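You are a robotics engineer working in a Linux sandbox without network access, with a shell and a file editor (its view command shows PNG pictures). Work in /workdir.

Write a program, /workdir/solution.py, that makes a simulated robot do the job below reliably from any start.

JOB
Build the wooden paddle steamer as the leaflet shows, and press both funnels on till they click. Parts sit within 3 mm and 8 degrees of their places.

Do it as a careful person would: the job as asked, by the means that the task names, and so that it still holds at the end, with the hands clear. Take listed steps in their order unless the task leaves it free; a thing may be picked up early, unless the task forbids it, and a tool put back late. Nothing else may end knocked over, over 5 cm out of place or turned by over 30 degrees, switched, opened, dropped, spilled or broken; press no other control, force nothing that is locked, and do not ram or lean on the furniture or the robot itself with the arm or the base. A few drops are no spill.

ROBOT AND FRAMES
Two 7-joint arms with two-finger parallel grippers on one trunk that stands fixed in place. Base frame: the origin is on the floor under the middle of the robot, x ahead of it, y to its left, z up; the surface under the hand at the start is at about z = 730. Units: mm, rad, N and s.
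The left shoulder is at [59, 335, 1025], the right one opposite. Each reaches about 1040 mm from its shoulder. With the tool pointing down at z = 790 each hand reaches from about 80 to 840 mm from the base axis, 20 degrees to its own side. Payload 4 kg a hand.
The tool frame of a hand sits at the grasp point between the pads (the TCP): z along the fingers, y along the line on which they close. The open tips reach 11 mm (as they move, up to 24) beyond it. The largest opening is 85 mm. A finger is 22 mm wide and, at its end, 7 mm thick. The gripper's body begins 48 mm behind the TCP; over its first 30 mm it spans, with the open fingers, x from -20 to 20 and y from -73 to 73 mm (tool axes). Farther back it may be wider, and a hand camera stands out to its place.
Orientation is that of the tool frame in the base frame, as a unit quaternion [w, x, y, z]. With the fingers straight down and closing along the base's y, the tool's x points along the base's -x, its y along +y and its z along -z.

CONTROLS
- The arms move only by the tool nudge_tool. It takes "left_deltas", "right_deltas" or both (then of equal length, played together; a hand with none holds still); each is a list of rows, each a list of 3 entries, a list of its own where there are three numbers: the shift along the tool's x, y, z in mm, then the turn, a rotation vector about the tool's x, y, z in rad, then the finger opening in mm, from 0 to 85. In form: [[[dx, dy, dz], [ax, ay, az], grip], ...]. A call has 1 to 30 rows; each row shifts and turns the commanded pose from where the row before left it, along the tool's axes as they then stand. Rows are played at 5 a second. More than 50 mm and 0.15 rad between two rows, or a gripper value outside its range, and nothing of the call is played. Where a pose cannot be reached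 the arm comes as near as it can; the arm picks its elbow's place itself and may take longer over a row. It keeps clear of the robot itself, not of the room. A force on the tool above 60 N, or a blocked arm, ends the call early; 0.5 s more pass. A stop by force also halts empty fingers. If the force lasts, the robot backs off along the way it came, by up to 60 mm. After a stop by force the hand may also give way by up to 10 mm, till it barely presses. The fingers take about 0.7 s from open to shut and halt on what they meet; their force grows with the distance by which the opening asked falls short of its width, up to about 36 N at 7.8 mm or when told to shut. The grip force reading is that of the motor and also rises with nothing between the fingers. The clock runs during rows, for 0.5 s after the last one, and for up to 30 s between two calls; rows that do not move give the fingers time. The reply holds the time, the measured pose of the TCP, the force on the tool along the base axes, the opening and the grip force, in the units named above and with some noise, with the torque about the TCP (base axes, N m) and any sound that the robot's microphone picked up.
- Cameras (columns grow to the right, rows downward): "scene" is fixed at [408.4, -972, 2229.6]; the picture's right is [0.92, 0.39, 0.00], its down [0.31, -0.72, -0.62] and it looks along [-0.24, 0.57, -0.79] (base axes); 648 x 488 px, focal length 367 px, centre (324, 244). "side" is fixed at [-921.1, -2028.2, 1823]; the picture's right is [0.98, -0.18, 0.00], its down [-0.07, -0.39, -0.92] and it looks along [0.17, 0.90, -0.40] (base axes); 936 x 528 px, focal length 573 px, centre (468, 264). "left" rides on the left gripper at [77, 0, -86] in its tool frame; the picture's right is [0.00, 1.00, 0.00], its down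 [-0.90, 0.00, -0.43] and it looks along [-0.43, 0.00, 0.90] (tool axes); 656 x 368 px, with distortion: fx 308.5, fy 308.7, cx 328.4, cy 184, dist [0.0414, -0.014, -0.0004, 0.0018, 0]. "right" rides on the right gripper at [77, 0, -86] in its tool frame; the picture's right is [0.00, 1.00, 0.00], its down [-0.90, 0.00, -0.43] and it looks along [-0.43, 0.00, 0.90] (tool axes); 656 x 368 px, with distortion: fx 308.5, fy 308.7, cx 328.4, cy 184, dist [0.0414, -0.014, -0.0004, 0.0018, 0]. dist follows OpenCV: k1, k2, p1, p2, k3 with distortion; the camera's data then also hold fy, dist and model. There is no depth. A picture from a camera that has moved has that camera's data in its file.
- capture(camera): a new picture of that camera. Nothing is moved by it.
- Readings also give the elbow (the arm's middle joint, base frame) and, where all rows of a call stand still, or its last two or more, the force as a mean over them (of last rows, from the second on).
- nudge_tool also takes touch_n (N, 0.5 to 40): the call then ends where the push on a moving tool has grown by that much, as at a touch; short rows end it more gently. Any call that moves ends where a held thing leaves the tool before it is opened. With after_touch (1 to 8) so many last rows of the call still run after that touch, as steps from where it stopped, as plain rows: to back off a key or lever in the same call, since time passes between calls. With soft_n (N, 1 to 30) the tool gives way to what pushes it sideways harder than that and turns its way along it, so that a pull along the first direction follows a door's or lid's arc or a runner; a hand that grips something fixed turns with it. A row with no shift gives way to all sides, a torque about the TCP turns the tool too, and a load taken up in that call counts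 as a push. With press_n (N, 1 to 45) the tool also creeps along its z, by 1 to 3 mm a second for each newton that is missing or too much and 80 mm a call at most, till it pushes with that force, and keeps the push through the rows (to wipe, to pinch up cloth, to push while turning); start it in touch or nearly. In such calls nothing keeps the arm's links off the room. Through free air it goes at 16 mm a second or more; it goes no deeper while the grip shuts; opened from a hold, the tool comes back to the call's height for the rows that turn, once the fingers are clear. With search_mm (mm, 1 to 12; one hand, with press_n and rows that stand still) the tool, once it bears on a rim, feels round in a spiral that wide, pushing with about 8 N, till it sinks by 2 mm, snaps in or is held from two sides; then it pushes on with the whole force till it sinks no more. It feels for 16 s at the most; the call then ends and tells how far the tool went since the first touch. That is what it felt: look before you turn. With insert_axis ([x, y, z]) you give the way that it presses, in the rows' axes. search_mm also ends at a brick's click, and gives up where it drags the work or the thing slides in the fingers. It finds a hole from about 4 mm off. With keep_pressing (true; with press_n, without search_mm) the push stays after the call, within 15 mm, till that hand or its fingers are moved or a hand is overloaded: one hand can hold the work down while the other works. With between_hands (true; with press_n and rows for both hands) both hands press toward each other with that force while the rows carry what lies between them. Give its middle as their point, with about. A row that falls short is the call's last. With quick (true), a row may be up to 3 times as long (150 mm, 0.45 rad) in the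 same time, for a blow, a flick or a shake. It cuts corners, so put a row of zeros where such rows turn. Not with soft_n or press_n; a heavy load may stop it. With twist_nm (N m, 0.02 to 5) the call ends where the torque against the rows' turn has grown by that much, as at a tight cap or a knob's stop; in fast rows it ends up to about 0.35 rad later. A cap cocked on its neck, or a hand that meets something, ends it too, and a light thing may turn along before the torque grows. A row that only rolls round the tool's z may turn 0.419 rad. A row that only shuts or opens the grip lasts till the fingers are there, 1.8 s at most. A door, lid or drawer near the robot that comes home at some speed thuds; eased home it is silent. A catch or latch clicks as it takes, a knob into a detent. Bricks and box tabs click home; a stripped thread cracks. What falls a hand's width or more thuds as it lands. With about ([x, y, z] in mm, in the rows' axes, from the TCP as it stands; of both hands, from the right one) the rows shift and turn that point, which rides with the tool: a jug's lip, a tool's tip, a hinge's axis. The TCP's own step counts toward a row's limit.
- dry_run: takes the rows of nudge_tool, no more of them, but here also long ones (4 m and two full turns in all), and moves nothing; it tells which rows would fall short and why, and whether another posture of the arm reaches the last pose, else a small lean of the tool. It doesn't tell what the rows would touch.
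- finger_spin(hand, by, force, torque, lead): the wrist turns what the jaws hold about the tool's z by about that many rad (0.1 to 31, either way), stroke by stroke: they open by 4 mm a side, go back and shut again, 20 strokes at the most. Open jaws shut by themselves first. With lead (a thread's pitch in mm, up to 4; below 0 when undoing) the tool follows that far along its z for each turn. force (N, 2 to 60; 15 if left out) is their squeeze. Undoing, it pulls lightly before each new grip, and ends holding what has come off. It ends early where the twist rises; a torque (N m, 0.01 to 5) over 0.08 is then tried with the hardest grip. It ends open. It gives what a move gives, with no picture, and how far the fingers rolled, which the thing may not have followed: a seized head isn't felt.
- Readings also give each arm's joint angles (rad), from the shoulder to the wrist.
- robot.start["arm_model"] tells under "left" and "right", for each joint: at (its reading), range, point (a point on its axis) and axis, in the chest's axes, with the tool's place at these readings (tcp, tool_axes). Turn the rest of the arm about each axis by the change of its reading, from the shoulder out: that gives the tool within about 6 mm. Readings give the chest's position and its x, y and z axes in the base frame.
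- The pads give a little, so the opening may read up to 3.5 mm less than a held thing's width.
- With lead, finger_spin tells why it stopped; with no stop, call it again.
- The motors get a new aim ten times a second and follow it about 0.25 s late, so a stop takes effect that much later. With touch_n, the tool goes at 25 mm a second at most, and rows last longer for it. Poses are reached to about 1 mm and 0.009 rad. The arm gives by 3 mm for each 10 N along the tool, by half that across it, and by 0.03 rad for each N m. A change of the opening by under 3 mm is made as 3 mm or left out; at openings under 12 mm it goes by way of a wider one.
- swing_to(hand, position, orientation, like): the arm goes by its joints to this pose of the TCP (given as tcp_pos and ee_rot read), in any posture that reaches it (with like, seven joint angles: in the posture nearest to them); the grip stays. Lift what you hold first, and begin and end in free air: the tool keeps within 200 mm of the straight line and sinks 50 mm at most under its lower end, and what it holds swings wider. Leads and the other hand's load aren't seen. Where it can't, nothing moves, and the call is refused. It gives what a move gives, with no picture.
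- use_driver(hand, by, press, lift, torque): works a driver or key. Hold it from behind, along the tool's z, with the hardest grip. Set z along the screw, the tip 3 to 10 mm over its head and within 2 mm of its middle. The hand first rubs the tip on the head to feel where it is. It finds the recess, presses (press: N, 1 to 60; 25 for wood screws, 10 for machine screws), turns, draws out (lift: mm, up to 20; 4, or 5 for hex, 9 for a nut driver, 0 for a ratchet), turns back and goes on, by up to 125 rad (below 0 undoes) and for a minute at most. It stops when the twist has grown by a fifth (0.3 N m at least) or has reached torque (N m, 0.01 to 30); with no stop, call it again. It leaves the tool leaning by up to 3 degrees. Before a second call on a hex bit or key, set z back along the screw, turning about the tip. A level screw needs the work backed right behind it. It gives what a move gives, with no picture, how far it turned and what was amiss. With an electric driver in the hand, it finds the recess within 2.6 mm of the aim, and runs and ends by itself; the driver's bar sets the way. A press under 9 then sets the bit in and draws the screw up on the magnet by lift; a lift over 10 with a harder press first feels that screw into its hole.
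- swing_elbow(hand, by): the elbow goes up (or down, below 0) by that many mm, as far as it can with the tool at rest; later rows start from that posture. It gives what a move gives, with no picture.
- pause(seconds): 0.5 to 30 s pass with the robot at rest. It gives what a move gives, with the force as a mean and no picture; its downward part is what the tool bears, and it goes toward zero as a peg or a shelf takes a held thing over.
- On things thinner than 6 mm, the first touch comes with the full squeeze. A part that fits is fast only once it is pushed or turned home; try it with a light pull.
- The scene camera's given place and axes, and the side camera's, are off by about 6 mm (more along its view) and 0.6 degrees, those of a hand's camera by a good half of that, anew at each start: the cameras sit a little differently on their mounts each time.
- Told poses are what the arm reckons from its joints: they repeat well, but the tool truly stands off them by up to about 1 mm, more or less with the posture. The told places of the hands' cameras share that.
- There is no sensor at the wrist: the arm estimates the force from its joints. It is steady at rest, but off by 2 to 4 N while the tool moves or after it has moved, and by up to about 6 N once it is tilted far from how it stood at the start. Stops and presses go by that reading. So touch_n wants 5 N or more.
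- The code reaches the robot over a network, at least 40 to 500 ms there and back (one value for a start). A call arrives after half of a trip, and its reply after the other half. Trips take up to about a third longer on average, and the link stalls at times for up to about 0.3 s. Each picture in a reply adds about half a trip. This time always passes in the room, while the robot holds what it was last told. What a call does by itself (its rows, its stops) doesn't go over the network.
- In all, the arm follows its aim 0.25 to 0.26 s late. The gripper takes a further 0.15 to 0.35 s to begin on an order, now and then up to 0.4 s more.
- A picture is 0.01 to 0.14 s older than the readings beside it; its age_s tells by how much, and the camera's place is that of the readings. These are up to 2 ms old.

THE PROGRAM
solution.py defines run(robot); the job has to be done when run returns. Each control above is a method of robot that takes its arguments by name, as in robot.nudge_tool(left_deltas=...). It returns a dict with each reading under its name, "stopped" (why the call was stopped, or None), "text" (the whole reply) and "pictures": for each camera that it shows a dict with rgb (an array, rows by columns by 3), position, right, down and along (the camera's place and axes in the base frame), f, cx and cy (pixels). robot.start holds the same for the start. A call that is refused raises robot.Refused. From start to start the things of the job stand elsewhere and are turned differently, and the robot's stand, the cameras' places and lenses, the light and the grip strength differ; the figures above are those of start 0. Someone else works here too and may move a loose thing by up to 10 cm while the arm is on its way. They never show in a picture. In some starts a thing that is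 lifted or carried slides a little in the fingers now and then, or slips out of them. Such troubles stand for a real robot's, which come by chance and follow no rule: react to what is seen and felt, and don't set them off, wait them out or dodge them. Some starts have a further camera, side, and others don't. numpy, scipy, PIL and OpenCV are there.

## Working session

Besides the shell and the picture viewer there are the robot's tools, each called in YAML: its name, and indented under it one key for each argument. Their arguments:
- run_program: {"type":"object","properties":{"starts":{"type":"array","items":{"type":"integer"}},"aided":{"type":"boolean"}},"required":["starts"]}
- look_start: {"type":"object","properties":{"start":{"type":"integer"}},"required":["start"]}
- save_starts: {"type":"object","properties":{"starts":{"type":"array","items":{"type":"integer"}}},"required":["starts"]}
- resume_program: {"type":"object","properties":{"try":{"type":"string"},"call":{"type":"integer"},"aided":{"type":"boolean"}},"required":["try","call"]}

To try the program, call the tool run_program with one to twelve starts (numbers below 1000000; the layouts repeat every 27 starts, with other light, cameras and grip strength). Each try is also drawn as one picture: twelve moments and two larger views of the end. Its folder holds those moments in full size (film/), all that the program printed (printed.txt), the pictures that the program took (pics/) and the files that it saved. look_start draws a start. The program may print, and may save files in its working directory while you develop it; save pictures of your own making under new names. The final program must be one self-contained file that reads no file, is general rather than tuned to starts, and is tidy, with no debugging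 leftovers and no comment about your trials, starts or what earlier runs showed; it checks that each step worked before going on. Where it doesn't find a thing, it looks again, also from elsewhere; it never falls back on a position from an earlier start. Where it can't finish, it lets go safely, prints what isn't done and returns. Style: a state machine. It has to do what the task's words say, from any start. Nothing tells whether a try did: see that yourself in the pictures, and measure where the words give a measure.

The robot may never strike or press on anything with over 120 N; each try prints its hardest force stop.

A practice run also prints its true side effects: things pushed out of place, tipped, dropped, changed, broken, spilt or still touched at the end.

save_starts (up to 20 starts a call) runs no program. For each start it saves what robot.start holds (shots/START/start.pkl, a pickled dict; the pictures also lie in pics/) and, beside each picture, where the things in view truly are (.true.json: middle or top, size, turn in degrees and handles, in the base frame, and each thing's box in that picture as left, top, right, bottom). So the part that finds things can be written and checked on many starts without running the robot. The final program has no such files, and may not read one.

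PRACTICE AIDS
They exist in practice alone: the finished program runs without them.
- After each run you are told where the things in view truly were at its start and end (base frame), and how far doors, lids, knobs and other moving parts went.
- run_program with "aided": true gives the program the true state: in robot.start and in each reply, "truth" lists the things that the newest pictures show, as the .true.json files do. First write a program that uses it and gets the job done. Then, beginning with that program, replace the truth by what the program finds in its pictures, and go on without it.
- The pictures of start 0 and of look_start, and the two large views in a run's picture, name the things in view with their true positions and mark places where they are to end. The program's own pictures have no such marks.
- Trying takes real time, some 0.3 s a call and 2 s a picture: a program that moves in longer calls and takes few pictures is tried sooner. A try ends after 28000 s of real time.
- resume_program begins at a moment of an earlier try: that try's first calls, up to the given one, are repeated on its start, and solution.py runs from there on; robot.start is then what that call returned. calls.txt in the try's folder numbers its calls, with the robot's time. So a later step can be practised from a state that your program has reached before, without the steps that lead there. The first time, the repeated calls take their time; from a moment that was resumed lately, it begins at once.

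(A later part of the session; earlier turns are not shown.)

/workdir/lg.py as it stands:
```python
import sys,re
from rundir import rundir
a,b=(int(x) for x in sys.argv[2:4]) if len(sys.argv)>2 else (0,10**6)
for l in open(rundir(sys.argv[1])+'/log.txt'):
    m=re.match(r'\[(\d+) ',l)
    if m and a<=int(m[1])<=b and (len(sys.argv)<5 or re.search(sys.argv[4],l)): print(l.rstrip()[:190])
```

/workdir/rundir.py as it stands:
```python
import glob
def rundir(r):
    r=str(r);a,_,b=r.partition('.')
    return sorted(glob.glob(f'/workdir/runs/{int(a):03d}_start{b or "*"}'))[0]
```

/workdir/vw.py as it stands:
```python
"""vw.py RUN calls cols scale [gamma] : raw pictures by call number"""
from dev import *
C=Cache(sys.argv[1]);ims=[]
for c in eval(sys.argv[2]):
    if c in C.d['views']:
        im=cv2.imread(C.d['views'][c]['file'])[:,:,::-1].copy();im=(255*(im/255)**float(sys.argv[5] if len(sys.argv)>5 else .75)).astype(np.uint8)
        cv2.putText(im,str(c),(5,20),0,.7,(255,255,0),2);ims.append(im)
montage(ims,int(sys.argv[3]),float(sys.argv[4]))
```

```bash
cd /workdir && python lg.py 23.4 279 440 "search|found|==|TROUBLE|check paddle" | cut -c1-170 | head -70; python vw.py 23.4 "[285,288,291,355,358,361,393,396,399]" 3 0.8
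```

```text
[280 610s] TROUBLE carry the part slipped out of the fingers (626.1 154.7 856.6|-120.1 133.8 -1.6)
[291 628s] search paddle box [0.33 0.32 0.29 0.28 0.28 0.27 0.27]
[291 628s]    found (669.4 52.8 788.7|-0.0 0.0 -85.7) up [-0. -0.  1.]
[291 628s] == paddle box left 3.1 w 76 lean [24, 24] [-0.   -2.51 19.22] 85 85
[295 649s]    check paddle box 0.63 1.0 (-0.2 -0.4 -0.3|-0.0 -0.0 -0.2)
[298 655s]    check paddle box 0.78 1.0 (0.1 0.2 -0.2|0.0 -0.0 -0.0)
[311 674s]    check paddle box 0.77 1.0 (0.2 0.2 1.0|0.2 0.0 -0.2)
[311 674s] == push paddle box -1.8 (669.4 107.2 840.5|180.0 -0.0 0.0) [ -0. -45.   0.]
[315 708s]    check paddle box 0.03 1.0 (-0.2 0.3 -0.0|-0.0 0.0 2.7)
[315 708s] TROUBLE push the paddle box is not where it was (669.6 107.7 874.4|-179.7 -0.0 0.4)
[326 724s]    check paddle box 0.39 0.99 (0.2 -1.1 -10.1|-6.2 0.6 -0.4)
[326 724s] == push paddle box -1.76 (670.5 -1.6 830.9|180.0 -0.0 0.0) [ 0. 45.  0.]
[330 759s]    check paddle box 0.25 0.96 (-4.7 6.0 1.9|-5.4 1.2 0.4)
[343 781s] search paddle box [0.24 0.21 0.21 0.2  0.2  0.2  0.19]
[352 810s] search paddle box [0.2  0.2  0.19 0.19 0.18 0.18 0.18]
[361 840s] search paddle box [0.37 0.37 0.34 0.33 0.3  0.29 0.29]
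[361 840s]    found (625.2 152.0 790.3|0.1 -0.1 1.3) up [0. 0. 1.]
[361 840s] == paddle box left 6.7 w 76 lean [8, 8] [-0.    4.19 17.36] 85 85
[365 859s]    check paddle box 0.24 1.0 (-0.1 -0.2 0.0|0.0 0.0 0.2)
[368 864s]    check paddle box 0.13 1.0 (-0.3 0.3 0.0|-0.0 0.0 -0.5)
[368 864s] TROUBLE grasp the paddle box is not between the fingers (625.4 155.3 807.9|121.5 124.8 -8.0)
[378 878s]    check paddle box 0.26 1.0 (0.8 0.0 0.1|0.1 -0.0 -0.8)
[378 878s] == paddle box left 9.7 w 76 lean [8, 8] [-0.    4.19 17.36] 85 85
[382 888s]    check paddle box 0.21 1.0 (-0.2 -0.2 -0.2|0.0 0.0 1.4)
[385 894s]    check paddle box 0.2 1.0 (4.5 -0.4 -0.0|-0.6 -1.1 0.8)
[388 901s] TROUBLE carry the part slipped out of the fingers (637.1 125.5 921.5|170.4 35.4 1.6)
[399 916s] search paddle box [0.28 0.27 0.27 0.25 0.24 0.24 0.24]
[399 916s]    found (670.6 39.9 798.3|-2.3 7.6 -86.0) up [-0.06 -0.11  0.99]
[399 916s] == paddle box left 5.8 w 76 lean [4, 8] [-0.    4.19 17.36] 85 85
[403 941s]    check paddle box 0.02 0.83 (-0.4 0.4 -0.0|0.1 0.1 -0.9)
[403 941s] TROUBLE approach the paddle box is not where it was (668.6 38.4 870.1|-5.7 178.3 5.9)
[414 963s] search paddle box [0.24 0.23 0.21 0.2  0.2  0.2  0.19]
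[423 995s] search paddle box [0.22 0.2  0.2  0.19 0.18 0.18 0.18]
[435 1032s] search paddle box [0.31 0.31 0.31 0.3  0.29 0.27 0.27]
[435 1032s]    found (567.5 -7.2 790.7|0.1 -0.0 -85.5) up [-0.  0.  1.]
[435 1032s] == push paddle box -1.1 (567.5 -61.6 842.4|127.3 127.3 0.0) [ 0. 45.  0.]
[439 1070s]    check paddle box 0.22 0.77 (1.6 -1.1 0.0|0.0 -0.0 -1.8)
```

View /workdir/v/a.png

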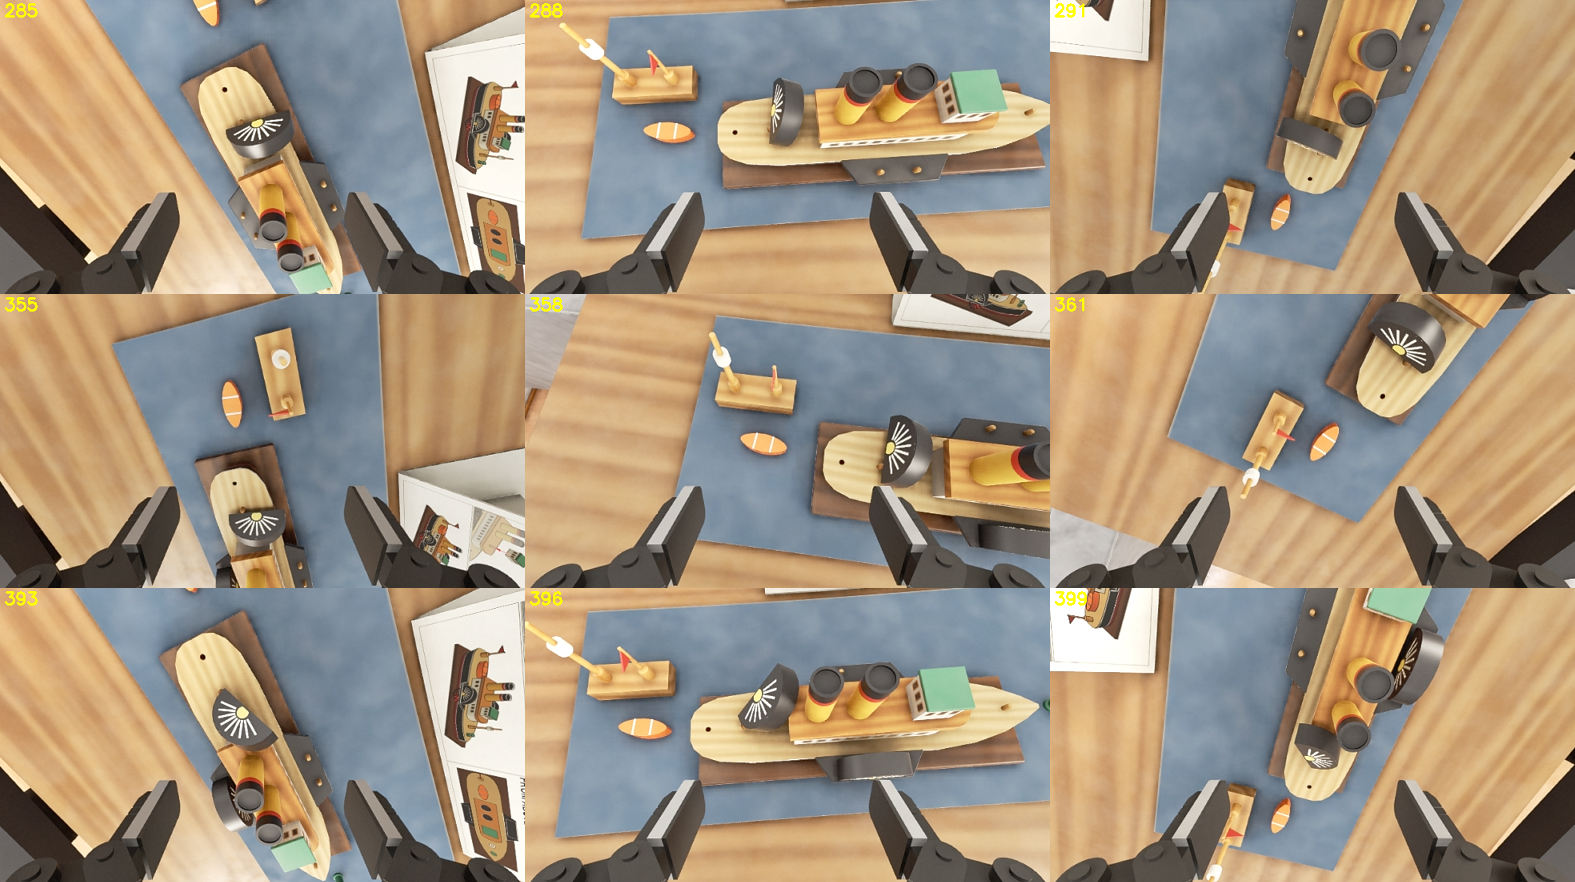

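```bash
cd /workdir && cat src/c_view.py
```

```text
# ---------------------------------------------------------------- pictures

# Each paint against the board's blue: log(red/green) and log(blue/green), their spreads, and the range of log brightness.
COLOURS = {
    "blue": ((0.0, 0.0), (0.07, 0.06), (-0.7, 0.4)),
    "white": ((0.27, -0.34), (0.07, 0.06), (0.2, 1.7)),
    "black": ((0.27, -0.24), (0.08, 0.07), (-2.2, -0.1)),
    "deck": ((0.51, -0.76), (0.08, 0.09), (0.1, 1.1)),
    "brown": ((0.56, -0.45), (0.09, 0.08), (-1.2, 0.0)),
    "wood": ((0.77, -1.0), (0.1, 0.14), (-1.0, 0.8)),
    "teak": ((0.8, -0.94), (0.09, 0.1), (-0.3, 0.8)),
    "yellow": ((0.71, -1.33), (0.12, 0.17), (-0.7, 0.7)),
    "red": ((1.5, -0.5), (0.3, 0.2), (-1.5, 0.0)),
    "green": ((-0.32, -0.58), (0.12, 0.07), (-0.9, 0.7)),
    "orange": ((1.17, -1.09), (0.17, 0.12), (-0.6, 0.8)),
}
HUES, HUE_SPREADS, SHADES = (np.array(column, np.float32) for column in zip(*COLOURS.values()))


def tints_of(rgb):
    """Hue and brightness with the camera's tone curve undone, so that shade leaves the hue alone."""
    rgb = np.clip(rgb, 0, 255)
    logs = np.log(rgb + 12) - 0.5 * np.log(285 - rgb)
    return np.dstack([logs[..., 0] - logs[..., 1], logs[..., 2] - logs[..., 1], logs.mean(2)])


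def likeness(tints, colour):
    """From 0 to 1, how well tints fit the paints with these numbers."""
    shade = tints[..., 2] - np.clip(tints[..., 2], SHADES[colour][..., 0], SHADES[colour][..., 1])
    misfit = (((tints[..., :2] - HUES[colour]) / HUE_SPREADS[colour]) ** 2).sum(-1) + (shade / 0.2) ** 2
    return 1 / (1 + (misfit / 6) ** 3)


def camera_frame(picture):
    axes = np.array([picture["right"], picture["down"], picture["along"]]).T
    return frame(picture["position"], Rotation.from_matrix(axes).as_matrix())


class View:
    """One picture of a hand camera, freed of distortion, with the pose of the hand that took it."""

    def __init__(self, picture, arm):
        self.arm, self.hand = arm, hand_shape(min(round(arm.width), FULL_OPENING))
        self.tool = camera_frame(picture) @ inv(arm.told_mount)
        self.focal = np.array([picture["f"], picture.get("fy", picture["f"])], float)
        self.centre = np.array([picture["cx"], picture["cy"]], float)
        raw = np.asarray(picture["rgb"], np.float32)
        self.size = raw.shape[1::-1]
        lens = np.array([[self.focal[0], 0, self.centre[0]], [0, self.focal[1], self.centre[1]], [0, 0, 1]])
        u, v = cv2.initUndistortRectifyMap(lens, np.array(picture.get("dist", np.zeros(5)), float), None, lens,
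                                           self.size, cv2.CV_32FC1)
        self.rgb = cv2.GaussianBlur(cv2.remap(raw, u, v, cv2.INTER_CUBIC, borderMode=cv2.BORDER_REPLICATE), (0, 0), 0.6)
        self.valid = (u > 3) & (v > 3) & (u < self.size[0] - 4) & (v < self.size[1] - 4)
        self.valid[[0, -1]] = self.valid[:, [0, -1]] = False
        tints = tints_of(self.rgb)
        board = (tints[..., 1] - tints[..., 0] > 0.21) & (tints[..., 1] > 0.08) & (tints[..., 2] > 1.2)
        if board.mean() > 0.02:
            arm.board_tint = np.median(tints[board], axis=0)
        self.tints = (tints - arm.board_tint).astype(np.float32)

    @property
    def camera(self):
        return self.tool @ self.arm.mount

    def pixels(self, C):
        """Pixels of points in the camera's frame."""
        return C[..., :2] / np.maximum(C[..., 2:], 1e-3) * self.focal + self.centre

    def project(self, P):
        return self.pixels(apply(inv(self.camera), P))

    def cells(self, uv):
        """Rows and columns of pixels; what lies outside the picture goes to its border, which is not valid."""
        return tuple((np.clip(uv[..., i], 0, self.size[i] - 1) + 0.5).astype(int) for i in (1, 0))

    def in_sight(self, P, others):
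        """Which points are in the picture and hidden neither by the hand nor by the others."""
        seen = self.valid[self.cells(self.project(P))]
        eye = self.camera[:3, 3]
        for shape, pose in [(self.hand, self.tool)] + list(others):
            k = np.flatnonzero(seen)
            into = inv(pose)
            seen[k] = ~shape.hides(apply(into, eye), apply(into, P[k]))
        return seen

    def edges(self, shape, T, others=()):
        """Numbers of the shape's edge points that are in plain sight."""
        sight = unit(apply(inv(T), self.camera[:3, 3]) - shape.points)
        a, b = (sight * shape.n1).sum(1), (sight * shape.n2).sum(1)
        k = np.flatnonzero((a * b < 0) | (shape.sharp & (a > 0.12) & (b > 0.12)))
        if shape is self.hand:
            return k
        return k[self.in_sight(apply(T, shape.points[k]), [(shape, T)] + list(others))]

    def measure(self, shape, T, k, reach):
        """For edge points: their places, the pixels they move across their edge for 1 mm along each base
        axis, how many pixels off the picture's nearest edge lies, and how much that edge counts."""
        camera = self.camera
        P = apply(T, shape.points[k])
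        C = apply(inv(camera), P)
        uv = self.pixels(C)
        along = unit(self.project(P + 0.1 * shape.tangents[k] @ T[:3, :3].T) - uv)
        normal = along[:, ::-1] * (1, -1)
        g = normal * self.focal / C[:, 2:]
        pull = np.c_[g, -(g * C[:, :2]).sum(1) / C[:, 2]] @ camera[:3, :3].T

        steps = np.arange(-reach - 1.5, reach + 1.6, 0.5)
        line = uv[:, None] + normal[:, None] * steps[:, None]
        profile = 0
        for side in (-1, 0, 1):
            q = (line + side * along[:, None]).astype(np.float32)
            profile = profile + cv2.remap(self.rgb, q[..., 0], q[..., 1], cv2.INTER_CUBIC,
                                          borderMode=cv2.BORDER_REPLICATE) / 3
        level = profile[:, 2:].mean(2) + profile[:, :-2].mean(2)
        slope = np.linalg.norm(profile[:, 2:] - profile[:, :-2], axis=2) * np.sqrt(200 / (abs(level) + 50))
        before, middle, after = slope[:, :-2], slope[:, 1:-1], slope[:, 2:]
        merit = ((middle >= before) & (middle > after)) * np.minimum(middle, 50)
        best = (merit * np.exp(-0.5 * (steps[2:-2] / (0.7 * reach)) ** 2)).argmax(1)
        pick = np.arange(len(k)), best
        bend = np.minimum(before[pick] - 2 * middle[pick] + after[pick], -1e-6)
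        offset = steps[2:-2][best] + np.clip(0.25 * (before[pick] - after[pick]) / bend, -0.5, 0.5)
        return P, pull, offset, np.clip((merit[pick] - 6) / 20, 0, 1)

    def cover(self, things):
        """The pixels that these shapes cover, at their poses."""
        mask = np.zeros(self.valid.shape, np.uint8)
        for shape, pose in things:
            into = inv(self.camera) @ pose
            for corners, *_ in shape.solids:
                C = apply(into, corners)
                if C[:, 2].min() > 5:
                    outline = np.clip(self.pixels(C), -5000, 5000).round().astype(np.int32)
                    cv2.fillConvexPoly(mask, cv2.convexHull(outline), 1)
        return cv2.dilate(mask, np.ones((5, 5), np.uint8)) > 0

    @cached_property
    def grain(self):
        """The direction of the edges, as doubled angles, with a length of up to 1."""
        gx, gy = (cv2.Sobel(self.rgb, -1, *order, scale=0.125) for order in ((1, 0), (0, 1)))
        field = np.dstack([(gy * gy - gx * gx).sum(2), -2 * (gx * gy).sum(2)])
        field *= 100 / (abs(self.rgb.mean(2, keepdims=True)) + 25)
        length = np.linalg.norm(field, axis=2, keepdims=True) + 1e-3
        return field / length * np.clip((np.sqrt(length) - 6) / 14, 0, 1)


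def edge_weights(shape, k, offset, strength, reach):
    return shape.weights[k] * strength / (1 + (offset / (0.25 * reach)) ** 2) / 1.5


def fit(shape, T, views, others, spread, reaches=(6, 4, 3, 2, 2), axes=np.eye(3), about=None):
    """Lay the shape's edges onto those of the pictures. spread is how far T may be off, in shifts along and
    turns about the given axes. Returns the pose and the covariance of its shift and turn in the base frame."""
    about = apply(T, shape.middle) if about is None else about
    both = np.kron(np.eye(2), axes)
    prior = both @ np.diag(np.asarray(spread, float) ** -2) @ both.T
    change, pose = np.zeros(6), T
    for i, reach in enumerate(reaches):
        if i % 2 == 0:
            seen = [view.edges(shape, pose, others) for view in views]
        A, b = prior.copy(), -prior @ change
        for view, k in zip(views, seen):
            if len(k):
                P, pull, offset, strength = view.measure(shape, pose, k, reach)
                J = np.c_[pull, np.cross(P - about - change[:3], pull)]
                weight = edge_weights(shape, k, offset, strength, reach)
                A, b = A + J.T @ (J * weight[:, None]), b + J.T @ (weight * offset)
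        change = change + np.linalg.solve(A, b)
        pose = twisted(T, change, about)
    return pose, np.linalg.inv(A)


def outlined(shape, T, view, others):
    """For the edge points in sight: how well the picture shows an edge there, and how much each counts."""
    k = view.edges(shape, T, others)
    if not len(k):
        return np.zeros((2, 0))
    _, _, offset, strength = view.measure(shape, T, k, 2)
    sight = apply(inv(T), view.camera[:3, 3]) - shape.points[k]
    plain = ((sight * shape.n1[k]).sum(1) * (sight * shape.n2[k]).sum(1) < 0) | shape.painted[k]
    return (abs(offset) < 1.0) * strength, shape.weights[k] * (0.2 + plain)


def agreement(shape, T, view, others):
    """How well the picture bears a pose out, from 0 to 1, and the share of the shape that it shows."""
    P, normals, colours = shape.paint
    sight = unit(apply(inv(T), view.camera[:3, 3]) - P)
    weight = np.maximum((sight * normals).sum(1), 0)
    facing = np.flatnonzero((weight > 0.1) & ~shape.hides(apply(inv(T), view.camera[:3, 3]), P))
    seen = facing[view.in_sight(apply(T, P[facing]), others)]
    edged, counts = outlined(shape, T, view, others)
    if len(seen) < 5 or len(edged) < 5:
        return 0.0, 0.0
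    tints = view.tints[view.cells(view.project(apply(T, P[seen])))]
    painted = np.average(likeness(tints, colours[seen]), weights=weight[seen])
    return painted * np.average(edged, weights=counts), weight[seen].sum() / weight[facing].sum()


def shifts_in_picture(view, step, count):
    """A square grid of shifts across the camera's line of sight."""
    grid = step * np.arange(-count, count + 1)
    return [view.camera[:3, :2] @ shift for shift in product(grid, grid)]


def resting(shape, R, x, y, floor):
    """The pose in which the shape, turned by R, has its middle over (x, y) and rests at this height."""
    middle = R @ shape.middle
    return frame((x - middle[0], y - middle[1], floor - (shape.corners @ R[2]).min()), R)


def guesses(view, shape, attitudes, spots, step, taken, count):
    """The poses, out of these attitudes on these spots, that best fit the picture's colours and edges."""
    camera = view.camera
    into = inv(camera)
    C = apply(into, spots + EZ * min(shape.radius, 25) / 2)
    free = (view.valid & ~view.cover([(view.hand, view.tool)] + taken)).astype(np.float32)
    inside = (C[:, 2] > 40) & (abs(view.pixels(C) - view.centre) < np.array(view.size) / 2 + 30).all(1)
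    if not inside.any():
        return []
    spots, C = spots[inside], C[inside]
    blur = max(1.0, 0.45 * step * view.focal[0] / np.median(C[:, 2]))
    P, normals, colours = (a[:90] for a in shape.paint)
    used, colours = np.unique(colours, return_inverse=True)
    painted = np.stack([cv2.GaussianBlur(likeness(view.tints, c) * free, (0, 0), blur) for c in used], -1)
    grain = cv2.GaussianBlur(view.grain * free[..., None], (0, 0), blur) * (0.6 + 0.7 * blur)
    reach = int(0.3 * min(shape.radius, 60) * view.focal[0] / np.median(C[:, 2])) * 2 + 1
    spots = spots[cv2.dilate(painted.max(2), np.ones((reach, reach)))[view.cells(view.pixels(C))] > 0.4]
    if not len(spots):
        return []
    k = np.random.default_rng(0).permutation(np.flatnonzero(~shape.buried))
    k = np.r_[k[shape.sharp[k]][:110], k[~shape.sharp[k]][:110]]
    share = np.where(shape.sharp[k], shape.weights[shape.sharp].sum() / max(shape.sharp[k].sum(), 1),
                     shape.weights[~shape.sharp].sum() / max((~shape.sharp[k]).sum(), 1)).astype(np.float32)
    origins = apply(into, spots).astype(np.float32)
    scores = np.zeros((len(attitudes), len(spots)))
    for i, R in enumerate(attitudes):
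        pose = frame(R=into[:3, :3]) @ resting(shape, R, 0, 0, 0)

        def turned(vectors):
            return (vectors @ pose[:3, :3].T).astype(np.float32)

        def facing(points, directions):
            return -(origins @ turned(directions).T + (points * turned(directions)).sum(1))

        def mean(values, weights, cells):
            seen = free[cells] * weights
            return (values * seen).sum(1) / (0.7 * seen.sum(1) + 0.3 * weights.sum(1) + 1e-6)

        points = apply(pose, P).astype(np.float32)
        cells = view.cells(view.pixels(origins[:, None] + points))
        colour = mean(painted[cells + (colours,)], np.maximum(facing(points, normals), 0), cells)
        points, tangents = apply(pose, shape.points[k]).astype(np.float32), turned(shape.tangents[k])
        a, b = facing(points, shape.n1[k]), facing(points, shape.n2[k])
        C = origins[:, None] + points
        cells = view.cells(view.pixels(C))
        dx, dy = (tangents[:, j] - C[..., j] / C[..., 2] * tangents[:, 2] for j in (0, 1))
        field = grain[cells]
        along = (field[..., 0] * (dx * dx - dy * dy) + field[..., 1] * 2 * dx * dy) / (dx * dx + dy * dy + 1e-6)
        outline = mean(np.minimum(along, 0.8), share * ((a * b < 0) + 0.5 * (shape.sharp[k] & (a > 0) & (b > 0))), cells)
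        scores[i] = colour * (outline + 0.05)
    found = []
    while len(found) < count and scores.max() > 0.03:
        i, j = np.unravel_index(scores.argmax(), scores.shape)
        found.append(resting(shape, attitudes[i], *spots[j]))
        alike = np.array([np.trace(R.T @ attitudes[i]) > 2.8 for R in attitudes])
        distance = np.linalg.norm(spots - spots[j], axis=1)
        scores[np.ix_(alike, distance < 3 * step)] = 0
        scores[:, distance < shape.radius / 2] *= 0.8
    return found


def aim_flag(pose, views, others):
    """An upright flagstaff's pose, turned about its pole to where the pictures show its flag."""
    P, normals, colours = FLAG.paint

    def redness(turn):
        T, total = pose @ yawed(turn), 0
        for view, seen in zip(views, [view.in_sight(apply(T, P[:150]), others) for view in views]):
            sight = apply(inv(T), view.camera[:3, 3]) - P[:150]
            area = np.maximum((sight * normals[:150]).sum(1), 0) / np.linalg.norm(sight, axis=1) ** 3
            total += (area * seen) @ (likeness(view.tints[view.cells(view.project(apply(T, P[:150])))], colours[0]) - 0.15)
        return total

    turn = max(np.radians(np.arange(-180, 180, 6)), key=redness)
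    pose = pose @ yawed(turn * (redness(turn) > 1.3 * max(redness(0), 0)))
    flag = fit(FLAG, pose, views, others, (0.5, 0.5, 1, 0.002, 0.002, 0.15), (4, 3, 2, 2), about=apply(pose, FLAG.middle * EZ))[0]
    return pose @ yawed(yaw_of(inv(pose) @ flag))


def find_pads(arm, views):
    """Shift the camera on the hand to where its pictures show the finger pads."""
    view, spread = views[-1], (2, 2, 2, 0.001, 0.001, 0.001)

    def tried(shift):
        pose = fit(view.hand, shifted(view.tool, shift), [view], [], spread, (5, 4, 3, 2))[0]
        held = inv(view.tool) @ pose
        return sum(np.dot(*outlined(v.hand, v.tool @ held, v, [])) for v in views), held

    shifts = [shift + depth * view.camera[:3, 2] for shift in shifts_in_picture(view, 2.7, 3) for depth in range(-15, 16, 5)]
    held = max(map(tried, shifts), key=lambda entry: entry[0])[1]
    arm.mount = inv(held) @ arm.mount


def calibrate(arm, views, shape, T):
    """Find how the camera truly sits on the hand, from pictures of one thing and of the finger pads.
    Returns the thing's pose."""
    loose = np.array([8, 8, 8, 0.04, 0.04, 0.04])
    wobble = np.diag([0.4, 0.4, 0.4, 0.001, 0.001, 0.001]) ** 2
    pad_error = np.diag([0.5, 0.2, 0.5, 0.01, 0.02, 0.01]) ** 2
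    find_pads(arm, views)
    for count in (1, 1, 0):
        A = np.diag(1 / np.r_[20, 20, 5, 0.003, 0.003, 0.1, 5, 5, 5, 0.02, 0.02, 0.02] ** 2)
        b = np.zeros(12)
        b[3:5] = -A[3, 3] * rotvec(T[:3, :3] @ rot(-EZ * yaw_of(T)))[:2]
        for view in views:
            R, middle = view.tool[:3, :3], apply(T, shape.middle)
            both = np.kron(np.eye(2), R)
            fits = [fit(shape, shifted(T, shift), [view], [], loose, (7, 5, 3, 2) if count else (2, 2))
                    for shift in shifts_in_picture(view, 5, count)]
            thing = max(fits, key=lambda entry: agreement(shape, entry[0], view, [])[0])
            pads = fit(view.hand, view.tool, [view], [], loose, (3, 2, 2), about=view.tool[:3, 3])
            for (seen, spread), pose, about, own, error in (
                    (thing, T, middle, 1, wobble),
                    (pads, view.tool, view.tool[:3, 3], 0, len(views) * both @ pad_error @ both.T)):
                change = np.r_[apply(seen @ inv(pose), about) - about, rotvec(seen[:3, :3] @ pose[:3, :3].T)]
                lever = np.cross(R.T, about - view.tool[:3, 3]).T
                J = np.c_[own * np.eye(6), -np.block([[R, lever], [0 * R, R]])]
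                weight = np.linalg.inv(spread + error)
                A, b = A + J.T @ weight @ J, b + J.T @ weight @ change
        step = np.linalg.solve(A, b)
        T = twisted(T, step[:6], apply(T, shape.middle))
        arm.mount = twisted(arm.mount, step[6:], np.zeros(3))
    return T
```

```bash
cd /workdir && cat src/b_models.py; sed -n 95,250p src/a_geom.py
```

```text
# ---------------------------------------------------------------- the hand and the kit

TABLE = 730.0
BOARD_THICKNESS = 9.0
DECK = 52.0
HOLDER_HEIGHT = 22.0
PAD_LENGTH, PAD_WIDTH = 36.5, 22.0
FULL_OPENING = 85


def tip_reach(opening):
    """How far the finger tips stand beyond the TCP; the linkage swings them forward as they shut."""
    return np.sqrt(57.5 ** 2 - (opening / 2 - 5.7) ** 2) - 33.4


@lru_cache(maxsize=None)
def hand_shape(opening):
    """The gripper, its camera and the wrist in the tool frame, at a whole number of millimetres."""
    half, tip = opening / 2, tip_reach(opening)
    crank = np.radians(-7 + 46 * (1 - opening / FULL_OPENING))
    knuckle = np.array([30.6 + 31.7 * np.cos(crank), -83.5 + 31.7 * np.sin(crank)])
    joint, heel = np.array([half + 7.5, tip - 43.5]), np.array([half + 25.5, tip - 50.5])
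    shape = Shape(1.5, grain=4.0, skin=-1.2)

    def plate(side, thickness, outline):
        outline = np.asarray(outline, float)
        outline = outline[ConvexHull(outline).vertices] * (side, 1)
        shape.loft([np.c_[np.full(len(outline), x), outline] for x in (-thickness, thickness)], "black", edges=False)

    def link(*ends):
        return np.vstack([circle(r, *end, n=8) for end, r in ends])

    for side in (-1, 1):
        plate(side, 11, oblong(half, half + 7, tip - PAD_LENGTH, tip))
        plate(side, 8, oblong(half + 7, half + 13, tip - 40, tip - 6))
        plate(side, 15, link((joint, 7), (heel, 6.5)))
        plate(side, 14, link((heel, 6.5), (knuckle, 8)))
        plate(side, 14, link((joint, 6), ((13.2, -77.5), 7)))
        plate(side, 20, link((0.6 * joint + 0.4 * np.array([13.2, -77.5]), 6), ((13.2, -77.5), 7)))
        plate(side, 8, link(((30.6, -83.5), 8), (knuckle, 8)))
        strip = oblong(side * (half + 1.3), side * (half + 6.6), tip - 36.0, tip - 2.2)
        shape.mark(np.c_[np.full(4, 11.0), strip], EX, "white")
    plate(1, 15, [(-20, -48), (20, -48), (42, -80), (38, -100), (-38, -100), (-42, -80)])
    shape.turned([(38, -98), (38, -140)], "black", n=12, edges=False)
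    shape.turned([(42, -140), (46, -240), (46, -355)], "white", n=12, edges=False)
    shape.prism(oblong(-57, -30, -19, 19), -117, -78, "black", edges=False)
    shape.prism(oblong(33, 83, -48, 48), -160, -137, "white", edges=False)
    shape.done()
    in_sight = list(shape.solids)
    shape.prism(oblong(60, 100, -17, 17), -113, -80, "black", edges=False)
    shape.solids = in_sight
    return shape


def hull_shape():
    shape = Shape(3.0)
    deck = mirrored([(-200.2, 12.4), (-196.3, 22.2), (-186.5, 31.1), (-168.1, 38.3), (-137.8, 41.3), (87.2, 41.3),
                     (120, 37.3), (155.3, 27.2), (182.2, 14.3), (200.2, 2.4)])
    stripe = at(deck * (0.993, 0.968), DECK - 6)
    shape.prism(oblong(-204.8, 204.8, -59.9, 59.9), 0, 10.3, "brown")
    shape.loft([at(deck * (0.94, 0.8), 10), stripe], "black", edges=False)
    shape.loft([stripe, at(deck, DECK)], "white", cap="deck")

    def pin(x, y, radius, height):
        profile = [(radius, DECK), (radius, DECK + height - 1.7), (radius - 1.2, DECK + height)]
        shape.turned(profile, "wood", x, y, n=12)

    for side in (-1, 1):
        sponson = np.array([(-61.7, 41.2), (61.7, 41.2), (43.4, 69.4), (-43.4, 69.4)]) * (1, side)
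        shape.prism(sponson, DECK - 6, DECK, "black", edges=False).mark(at(sponson, DECK + 0.06), EZ, "black")
        for x in (-20, 20):
            pin(x, 58 * side, 3.0, 9)
    for x, radius, height in ((-139, 2.9, 9), (-111, 2.9, 9), (-58, 3.85, 62), (-16, 3.85, 62), (160, 2.9, 11.5)):
        pin(x, 0, radius, height)
    shape.loft([at(square(h, 52), DECK + z) for h, z in ((4, 0), (4, 54.2), (2.8, 56))], "wood")
    for x in (-180, 120):
        shape.mark(at(circle(2.85, x, 0, 12), DECK + 0.06), EZ, "black")
    return shape.done()


def plank_shape(half_length, half_width, height, colour):
    """The saloon and the sun deck: square aft, rounded forward, with holes for the three posts."""
    nose = [(half_length - 18.7 * (1 - np.sin(t)), half_width * np.cos(t)) for t in np.linspace(0, 1.55, 9)]
    shape = Shape().prism(mirrored([(-half_length, half_width)] + nose), 0, height, colour)
    for z, normal in ((0, -EZ), (height, EZ)):
        for hole in (circle(3.95, -61, 0, 16), circle(3.95, -19, 0, 16), square(4.1, 49)):
            shape.mark(at(hole, z), normal, "black")
    return shape


def saloon_shape():
    shape = plank_shape(85.2, 25.2, 30, "white")
    for i, side in product(range(9), (-1, 1)):
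        window = oblong(-75.2, -66.7, 12.9, 22.4) + (15.48 * i, 0)
        shape.mark(np.insert(window, 1, 25.2 * side, axis=1), side * EY, "black")
    return shape.done()


def funnel_shape():
    shape = Shape(2.0).turned([(13, z) for z in (0, 44, 50, 61.9)], ["yellow", "red", "black"], n=32)
    return shape.mark(at(circle(4.2, n=12), 0), -EZ, "black").done()


def wheelhouse_shape():
    shape = Shape(2.0).prism(square(18.1), 0, 28.3, "white").prism(square(20), 28.3, 31.6, "green")
    for quarter, i in product(range(4), (-1, 0, 1)):
        R = rot(EZ * quarter * np.pi / 2)
        window = oblong(-3.1, 3.1, 13.2, 21.6) + (11.05 * i, 0)
        shape.mark(np.insert(window, 0, 18.1, axis=1) @ R.T, R @ EX, "black")
    return shape.mark(at(square(4.2), 0), -EZ, "black").done()


def paddle_box_shape():
    arc = np.linspace(0, np.pi, 13)
    arch = np.vstack([(37.8, 0), np.c_[37.8 * np.cos(arc), 5.9 + 32.1 * np.sin(arc)], (-37.8, 0)])
    shape = Shape(2.0).loft([np.insert(arch, 1, y, axis=1) for y in (-10.9, 10.9)], "black")
    for side in (-1, 1):
        ray = np.insert(oblong(-1.2, 1.2, 9.45, 29.4), 1, 11.35 * side, axis=1)
        for turn in np.arange(-4, 5) * np.pi / 10:
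            shape.mark(ray @ rot(EY * turn).T * (1, 1, 0.91) + 5.45 * EZ, side * EY, "white")
        sun = np.maximum(circle(6.5, 0, 6.25, 14), (-7, 2))
        shape.mark(np.insert(sun, 1, 11.45 * side, axis=1), side * EY, "yellow")
    return shape.done()


def lifeboat_shape():
    half = [(0, 11.85), (9.3, 11.1), (17.1, 9.25), (23.3, 6.85), (27.9, 4.2), (30.8, 0.3)]
    outline = mirrored([(-x, y) for x, y in half[:0:-1]] + half)
    shape = Shape(2.0).loft([at(outline * 0.952, 0), at(outline, 18)], "orange")
    for x in (-11.05, 11.05):
        shape.mark(at(oblong(x - 1.33, x + 1.33, -10.7, 10.7), 18.65), EZ, "white")
    return shape.done()


def capstan_shape():
    shape = Shape(1.5)
    for radius, z0, z1 in ((8.95, 0, 3), (6.8, 3, 17.5), (9, 17.5, 20.4)):
        shape.turned([(radius, z0), (radius, z1)], "green")
    return shape.mark(at(circle(3, n=12), 0), -EZ, "black").done()


def staff_shape(foot, head, height):
    """A pole on a collar, with a peg under it. The origin is where the collar bears on the deck."""
    shape = Shape(2.0, grain=1.5).turned([(1.9, -14), (2.8, -12.5), (2.8, 0)], "wood", n=12)
    return shape.turned([(6.9, 0), (6.9, 18)], "wood").turned([(foot, 18), (head, height)], "wood", n=12)


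def mast_shape():
    return staff_shape(3.3, 2.8, 105).turned([(8.1, 63), (8.1, 76.5)], "white").done()


def with_flag(shape):
    return shape.loft([[(-2.2, y, 44.5), (-2.2, y, 60.2), (-24, y, 52.4)] for y in (-0.9, 0.9)], "red").done()


def leaflet_shape():
    """The leaflet on its stand; the origin is the middle of its lower edge, and it leans along y."""
    face = np.array([(-211, 0, 3), (211, 0, 3), (211, 152, 266), (-211, 152, 266)], float)
    foot, normal = np.vstack([face[:2], face[1::-1] + 0.35 * (face[2] - face[1])]), unit((0, -263, 152))
    shape = Shape(6.0, grain=3.0).loft([face, face + (0, 5, -3)], [None], edges=False)
    shape.lines += [(foot[i - 1], foot[i], normal, normal, True) for i in range(3)]
    return shape.mark(foot, normal, "white", edges=False).done()


def patch(across, width, span, heights, within=np.inf):
    """Where the pads may bear: the axis they close along, the width there and points midway between them."""
    along = np.cross(across, EZ)
    grid = product(np.arange(-span, span + 0.1, 2.0), np.arange(heights[0], heights[1] + 0.1, 1.0))
    return across, width, np.array([u * along + z * EZ for u, z in grid if np.hypot(u, z) <= within])


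class Kind:
    """A sort of thing: its shape, the number of turns about z that leave it alike (0 if round),
    where it may be gripped and how deep it goes onto its pins."""

    def __init__(self, name, shape, fold, patches=(), depth=0.0):
        self.name, self.shape, self.fold, self.patches, self.depth = name, shape, fold, patches, depth
        self.turns = even_turns(fold or 24)
        self.peg = -shape.corners[:, 2].min()

    def usual(self, pose):
        """Of a lying thing's poses that look the same, always the one with the same side up."""
        if not self.fold:
            return pose @ yawed(np.arctan2(pose[2, 1], pose[2, 0]))
        return max(pose @ self.turns, key=lambda alike: alike[2, 0] + 0.4 * alike[2, 1])

    @cached_property
    def attitudes(self):
        """The ways in which the thing can rest on a flat top, the most upright first."""
        planes, centre = ConvexHull(self.shape.corners).equations, self.shape.mass_centre
        heights = -(planes[:, :3] @ centre + planes[:, 3])
        feet = centre + heights[:, None] * planes[:, :3]
        steady = ((feet @ planes[:, :3].T + planes[:, 3]).max(1) < 0.05) & (heights < 2.6 * heights.min())
        ups = []
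        for k in sorted(np.flatnonzero(steady), key=lambda k: (round(heights[k], 1), abs(planes[k, 1]))):
            up = self.usual(frame(R=levelling(-planes[k, :3])))[2, :3]
            if all(angle(up, other) > 0.7 for other in ups):
                ups.append(up)
        return [levelling(up) for up in sorted(ups, key=lambda up: -up[2])]

    @property
    def slants(self):
        """Some ways in which it can lean on another."""
        if self.peg:
            return [rot(tilt * EY) @ turn[:3, :3] for tilt in (0.5, 0.8, 1.1, 2.0, 2.4) for turn in even_turns(1 + 2 * self.fold)]
        return [rot(tilt * EY) @ turn[:3, :3] for tilt in (0.5, 1.0) for turn in even_turns(4)[:4 // (self.fold or 4)]]


HULL = Kind("hull", hull_shape(), 1)
BOARD = Kind("board", Shape(8.0, grain=2.0).prism(oblong(-380, 380, -162.5, 162.5), -BOARD_THICKNESS, 0, "blue").done(), 2)
LEAFLET_STAND = Kind("leaflet", leaflet_shape(), 1)
HOLDER = Kind("mast holder", Shape().prism(oblong(-52, 52, -21, 21), 0, HOLDER_HEIGHT, "wood").done(), 2)
SALOON = Kind("saloon block", saloon_shape(), 1, [patch(EY, 50, 42, (1, 29))], 62)
SUN_DECK = Kind("sun deck", plank_shape(91, 28.1, 10, "teak").done(), 1, [patch(EY, 56, 42, (1, 10))], 32)
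FUNNEL = Kind("funnel", funnel_shape(), 0, [patch(EY, 26, 0, (1, 61))], 22)
WHEELHOUSE = Kind("wheelhouse", wheelhouse_shape(), 4, [patch(EY, 40, 18, (29, 31)), patch(EY, 36, 16, (1, 26))], 16)
PADDLE_BOX = Kind("paddle box", paddle_box_shape(), 2, [patch(EY, 22, 22, (2, 37), 37), patch(EX, 76, 10, (1, 10))], 9)
LIFEBOAT = Kind("lifeboat", lifeboat_shape(), 2, [patch(EY, 24, 6, (6, 18)), patch(EX, 61, 0, (8, 18))], 9)
CAPSTAN = Kind("capstan", capstan_shape(), 0, [patch(EY, 18, 0, (1, 20))], 11.5)
MAST = Kind("mast", mast_shape(), 0, [patch(EY, 16, 0, (63, 77)), patch(EY, 14, 0, (1, 18))], 14)
FLAGSTAFF = Kind("flagstaff", with_flag(staff_shape(2.2, 2, 62.2)), 1,
                 [patch(rot(EZ * a) @ EY, 14, 0, (1, 18)) for a in np.radians(np.arange(-80, 91, 10))], 14)
FLAG = with_flag(Shape(1.0))

# The leaflet's steps 2 to 8: what goes where, in the hull's frame (x to the bow, z up from the board).
STEPS = [
    [(SALOON, (3, 0, DECK))],
    [(SUN_DECK, (3, 0, DECK + 30))],
    [(FUNNEL, (-58, 0, DECK + 40)), (FUNNEL, (-16, 0, DECK + 40))],
    [(WHEELHOUSE, (52, 0, DECK + 40))],
    [(PADDLE_BOX, (0, 58, DECK)), (PADDLE_BOX, (0, -58, DECK))],
    [(CAPSTAN, (160, 0, DECK)), (LIFEBOAT, (-125, 0, DECK))],
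    [(MAST, (120, 0, DECK)), (FLAGSTAFF, (-180, 0, DECK))],
]


def oblong(x0, x1, y0, y1):
    return np.array([(x0, y0), (x1, y0), (x1, y1), (x0, y1)], float)


def square(h, x=0.0, y=0.0):
    return oblong(x - h, x + h, y - h, y + h)


def mirrored(half):
    """An outline from its half-widths, given as (x, y) from stern to bow."""
    half = np.array(half, float)
    return np.vstack([half * (1, -1), half[::-1]])


def at(outline, z):
    return np.c_[outline, np.full(len(outline), float(z))]


class Shape:
    """A rigid thing: convex solids, and the edges that a camera may see on it."""

    def __init__(self, spacing=2.5, grain=1.8, skin=0.25):
        self.spacing, self.grain, self.skin = spacing, grain, skin
        self.solids = []
        self.volumes = []
        self.faces = []
        self.marks = []
        self.lines = []

    def loft(self, rings, colours, edges=True, cap=None):
        """Add a convex solid through rings of corners, with a colour for each band."""
        rings = [np.asarray(r, float) for r in rings]
        if isinstance(colours, str):
            colours = [colours] * (len(rings) - 1)
        corners = np.vstack(rings)
        middle = corners.mean(0)
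        solid = ConvexHull(corners)
        planes = solid.equations[np.unique(solid.equations.round(3), axis=0, return_index=True)[1]]
        self.volumes.append(solid.volume)
        self.solids.append((corners, planes, middle, np.linalg.norm(corners - middle, axis=1).max()))

        def face(poly, colour):
            n = unit(np.cross(poly - poly.mean(0), np.roll(poly, -1, 0) - poly.mean(0)).sum(0))
            n = n if n @ (poly.mean(0) - middle) > 0 else -n
            self.faces.append((poly, n, colour))
            return n, colour

        count = len(rings[0])
        bands = [[face(rings[0], colours[0])] * count]
        for a, b, colour in zip(rings, rings[1:], colours):
            bands.append([face(np.array([a[i - 1], a[i], b[i], b[i - 1]]), colour) for i in range(count)])
        bands.append([face(rings[-1], cap or colours[-1])] * count)
        if edges:
            for k, ring in enumerate(rings):
                for i in range(count):
                    self._line(ring[i - 1], ring[i], bands[k][i], bands[k + 1][i])
                    if k:
                        self._line(rings[k - 1][i], ring[i], bands[k][i], bands[k][(i + 1) % count])
        return self

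    def _line(self, a, b, one, other):
        self.lines.append((a, b, one[0], other[0], one[1] != other[1]))

    def prism(self, outline, z0, z1, colour, **more):
        return self.loft([at(outline, z0), at(outline, z1)], colour, **more)

    def turned(self, profile, colours, x=0.0, y=0.0, n=24, **more):
        return self.loft([at(circle(r, x, y, n), z) for r, z in profile], colours, **more)

    def mark(self, poly, normal, colour, edges=True):
        """Add a painted patch or the mouth of a hole."""
        poly, normal = np.asarray(poly, float), np.asarray(normal, float)
        self.marks.append((poly, normal))
        self.faces.append((poly + 0.05 * normal, normal, colour))
        if edges:
            self.lines += [(poly[i - 1], poly[i], normal, normal, True) for i in range(len(poly))]
        return self

    def done(self):
        """Lay points along the edges."""
        self.corners = np.vstack([s[0] for s in self.solids])
        self.middle = (self.corners.min(0) + self.corners.max(0)) / 2
        self.mass_centre = np.average([(s[0].min(0) + s[0].max(0)) / 2 for s in self.solids], 0, self.volumes)
        self.radius = np.linalg.norm(self.corners - self.middle, axis=1).max()
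        a, b, n1, n2, painted = map(np.array, zip(*self.lines))
        length = np.linalg.norm(b - a, axis=1)
        counts = np.maximum(1, np.round(length / self.spacing)).astype(int)
        k = np.repeat(np.arange(len(a)), counts)
        t = np.concatenate([(np.arange(c) + 0.5) / c for c in counts])[:, None]
        self.points = a[k] * (1 - t) + b[k] * t
        self.tangents, self.n1, self.n2, self.painted = unit(b - a)[k], n1[k], n2[k], painted[k]
        self.sharp = self.painted | ((self.n1 * self.n2).sum(1) < 0.5)
        self.weights = np.minimum(1, length / counts / self.spacing)[k]
        return self

    @cached_property
    def buried(self):
        """Which edge points lie inside a solid, or in the joint between two."""
        return self.holds(self.points + 0.3 * self.n1) & self.holds(self.points + 0.3 * self.n2)

    def holds(self, P, depth=0.0):
        """Which points lie inside, by more than this depth."""
        inside = np.zeros(len(P), bool)
        for _, planes, _, _ in self.solids:
            inside |= (P @ planes[:, :3].T + planes[:, 3] < -depth).all(1)
        return inside

    @cached_property
    def surface(self):
        """Points all over the outside, about one grain apart."""
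        found = []
        for poly, _, _ in self.faces:
            for i in range(1, len(poly) - 1):
                a, b, c = poly[0], poly[i], poly[i + 1]
                steps = [int(np.linalg.norm(d) / self.grain * 1.5) + 2 for d in (c - b, max(b - a, c - a, key=np.linalg.norm))]
                u, v = (g.reshape(-1, 1) for g in np.meshgrid(*(np.linspace(0, 1, n) for n in steps)))
                found.append(a + v * (b - a + u * (c - b)))
        P = np.vstack([self.corners] + found)
        return P[np.unique(np.round(P / self.grain), axis=0, return_index=True)[1]]

    @cached_property
    def paint(self):
        """Evenly spread points on the outside, with their normals and colours."""
        random = np.random.default_rng(0)
        tiles = [(poly[[0, i, i + 1]], normal, colour) for poly, normal, colour in self.faces if colour
                 for i in range(1, len(poly) - 1)]
        corners, normals, colours = map(np.array, zip(*tiles))
        area = np.linalg.norm(np.cross(corners[:, 1] - corners[:, 0], corners[:, 2] - corners[:, 0]), axis=1)
        k = random.choice(len(area), 700, p=area / area.sum())
        P = np.einsum("ij,ijk->ik", random.dirichlet((1, 1, 1), len(k)), corners[k])
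        covered = self.holds(P + 0.3 * normals[k])
        for poly, normal in self.marks:
            side = np.cross(np.roll(poly, -1, 0) - poly, P[:, None] - poly) @ normal
            covered |= (abs((P - poly[0]) @ normal + 0.5) < 0.52) & ((side > 0).all(1) | (side < 0).all(1))
        k, P = k[~covered], P[~covered]
        return P, normals[k], np.array([list(COLOURS).index(c) for c in colours[k]])

    def hides(self, eye, P):
        """Which points lie behind or inside this shape, seen from eye (all in its own frame)."""
        hidden = np.zeros(len(P), bool)
        D = P - eye
        DD = (D * D).sum(1)
        for _, planes, middle, radius in self.solids:
            t = np.clip(D @ (middle - eye) / DD, 0, 1)
            miss = np.linalg.norm(eye - middle + D * t[:, None], axis=1)
            near = np.flatnonzero(~hidden & (miss < radius + 2 * abs(self.skin)))
            if len(near):
                start = planes[:, :3] @ eye + planes[:, 3] + self.skin
                slope = D[near] @ planes[:, :3].T
                t = -start / np.where(abs(slope) < 1e-9, 1e-9, slope)
                enter = np.where(slope < 0, t, 0).max(1)
                leave = np.where(slope >= 0, t, 1).min(1)
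                hidden[near] = enter < np.minimum(leave, 1)
        return hidden
```

```bash
cd /workdir && cp -r src src_v3 && cat tr.py | head -30 && ls runs | tr '\n' ' ' && grep -c "slipped out" runs/*/log.txt | grep -v ":0" | tr '\n' ' ' && sed -n 1,94p src/a_geom.py
```

```text
from dev import *
import re
TN={'steamer funnel':'funnel','steamer hull':'hull','steamer project board':'board'}
def truths(C,c,name):
    t=C.log[c][2].get('truth') or []
    if isinstance(t,dict): t=t.get('things',[])
    return [x for x in t if TN.get(x['name'],x['name'])==name]
def held_events(run):
    C=Cache(run);L=open(rundir(run)+'/log.txt').read().splitlines();out=[]
    for l in L:
        c=int(l[1:].split()[0])
        if ' == ' in l: name=re.search(r'== (.*) (left|right)',l)[1]
        if '] width' in l: ref=c+1
        if '] held ' in l and c in C.d['fits']: out.append((name,ref,c,l))
    return C,out
def in_tool(C,c,name):
    v=C.d['views'][c];T=truths(C,c,name)
    if not T: return None
    t=min(T,key=lambda t:np.linalg.norm(t['centre']-v['pose'][:3,3]))
    return apply(inv(v['pose']),t['centre']),t['tilt'],t['yaw']
if __name__=='__main__':
  for run in sys.argv[1:]:
    C,E=held_events(run)
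    for name,ref,c,l in E:
        a,b=in_tool(C,ref,name),in_tool(C,c,name)
        if a is None or b is None: print(run,c,name,'no truth');continue
        m=re.search(r'held (\S+) (\(.*?\)) (\S+) (\(.*?\))',l);d=b[0]-a[0]
        if np.linalg.norm(d)>1.8 or float(m[3])>1.12*float(m[1]) or b[1]>1: print(run,c,name,'true',d.round(1),'tilt',b[1],'|',m[1],m[3],m[4])
002_start1 004_start0 005_start0 006_start0 007_start0 008_start0 009_start0 010_start0 011_start0 012_start0 013_start1 013_start2 013_start3 013_start4 014_start1 014_start2 014_start3 014_start4 014_start5 014_start6 015_start10 015_start11 015_start12 015_start13 015_start14 015_start7 015_start8 015_start9 016_start11 016_start13 016_start4 016_start9 017_start0 017_start1 017_start2 017_start3 018_start15 018_start16 018_start17 018_start18 018_start19 018_start20 018_start21 018_start22 021_start1 021_start2 021_start21 021_start23 022_start1 022_start3 023_start1 023_start4 023_start5 023_start6 runs/014_start1/log.txt:1 runs/014_start6/log.txt:1 runs/015_start11/log.txt:1 runs/017_start0/log.txt:4 runs/017_start1/log.txt:3 runs/017_start2/log.txt:3 runs/017_start3/log.txt:6 runs/018_start18/log.txt:1 runs/021_start1/log.txt:2 runs/021_start2/log.txt:9 runs/021_start21/log.txt:4 runs/021_start23/log.txt:3 runs/022_start1/log.txt:5 runs/022_start3/log.txt:8 runs/023_start1/log.txt:7 runs/023_start4/log.txt:5 runs/023_start5/log.txt:6 runs/023_start6/log.txt:3 from contextlib import suppress
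from functools import cached_property, lru_cache
from itertools import product

import cv2
import numpy as np
from scipy.optimize import linprog
from scipy.spatial import ConvexHull, KDTree
from scipy.spatial.transform import Rotation

# ---------------------------------------------------------------- geometry

EX, EY, EZ = np.eye(3)
UPRIGHT = 0.995


def rot(v):
    return Rotation.from_rotvec(np.asarray(v, float)).as_matrix()


def rotvec(R):
    return Rotation.from_matrix(R).as_rotvec()


def unit(v):
    v = np.asarray(v, float)
    return v / (np.linalg.norm(v, axis=-1, keepdims=True) + 1e-12)


def frame(p=(0, 0, 0), R=None):
    T = np.eye(4)
    T[:3, 3] = p
    if R is not None:
        T[:3, :3] = R
    return T


def planar(x, y, z, yaw):
    return frame((x, y, z), rot(EZ * yaw))


def yawed(yaw):
    return planar(0, 0, 0, yaw)


def even_turns(count):
    return np.array([yawed(2 * np.pi * i / count) for i in range(count)])


def inv(T):
    return frame(-T[:3, :3].T @ T[:3, 3], T[:3, :3].T)


def apply(T, P):
    return np.asarray(P, float) @ T[:3, :3].T + T[:3, 3]


def shifted(T, d):
    return frame(T[:3, 3] + d, T[:3, :3])


def twisted(T, d, about=None):
    """T shifted by d[:3] and turned by d[3:] about a point, in the outer frame's axes."""
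    about = T[:3, 3] if about is None else about
    R = rot(d[3:])
    return frame(R @ (T[:3, 3] - about) + about + d[:3], R @ T[:3, :3])


def yaw_of(T):
    return np.arctan2(T[1, 0], T[0, 0])


def wrapped(a):
    return (a + np.pi) % (2 * np.pi) - np.pi


def apart(A, B):
    """Distance and angle between two poses."""
    return np.linalg.norm(A[:3, 3] - B[:3, 3]), np.linalg.norm(rotvec(A[:3, :3].T @ B[:3, :3]))


def angle(a, b):
    return np.arccos(np.clip(unit(a) @ unit(b), -1, 1))


def levelling(up):
    """The shortest turn that makes this direction point up."""
    return rot(unit(np.cross(up, EZ) + 1e-6 * EY) * angle(up, EZ))


def circle(r, x=0.0, y=0.0, n=24):
    a = np.arange(n) * 2 * np.pi / n
    r = r * 2 / (1 + np.cos(np.pi / n))
    return np.c_[x + r * np.cos(a), y + r * np.sin(a)]
```

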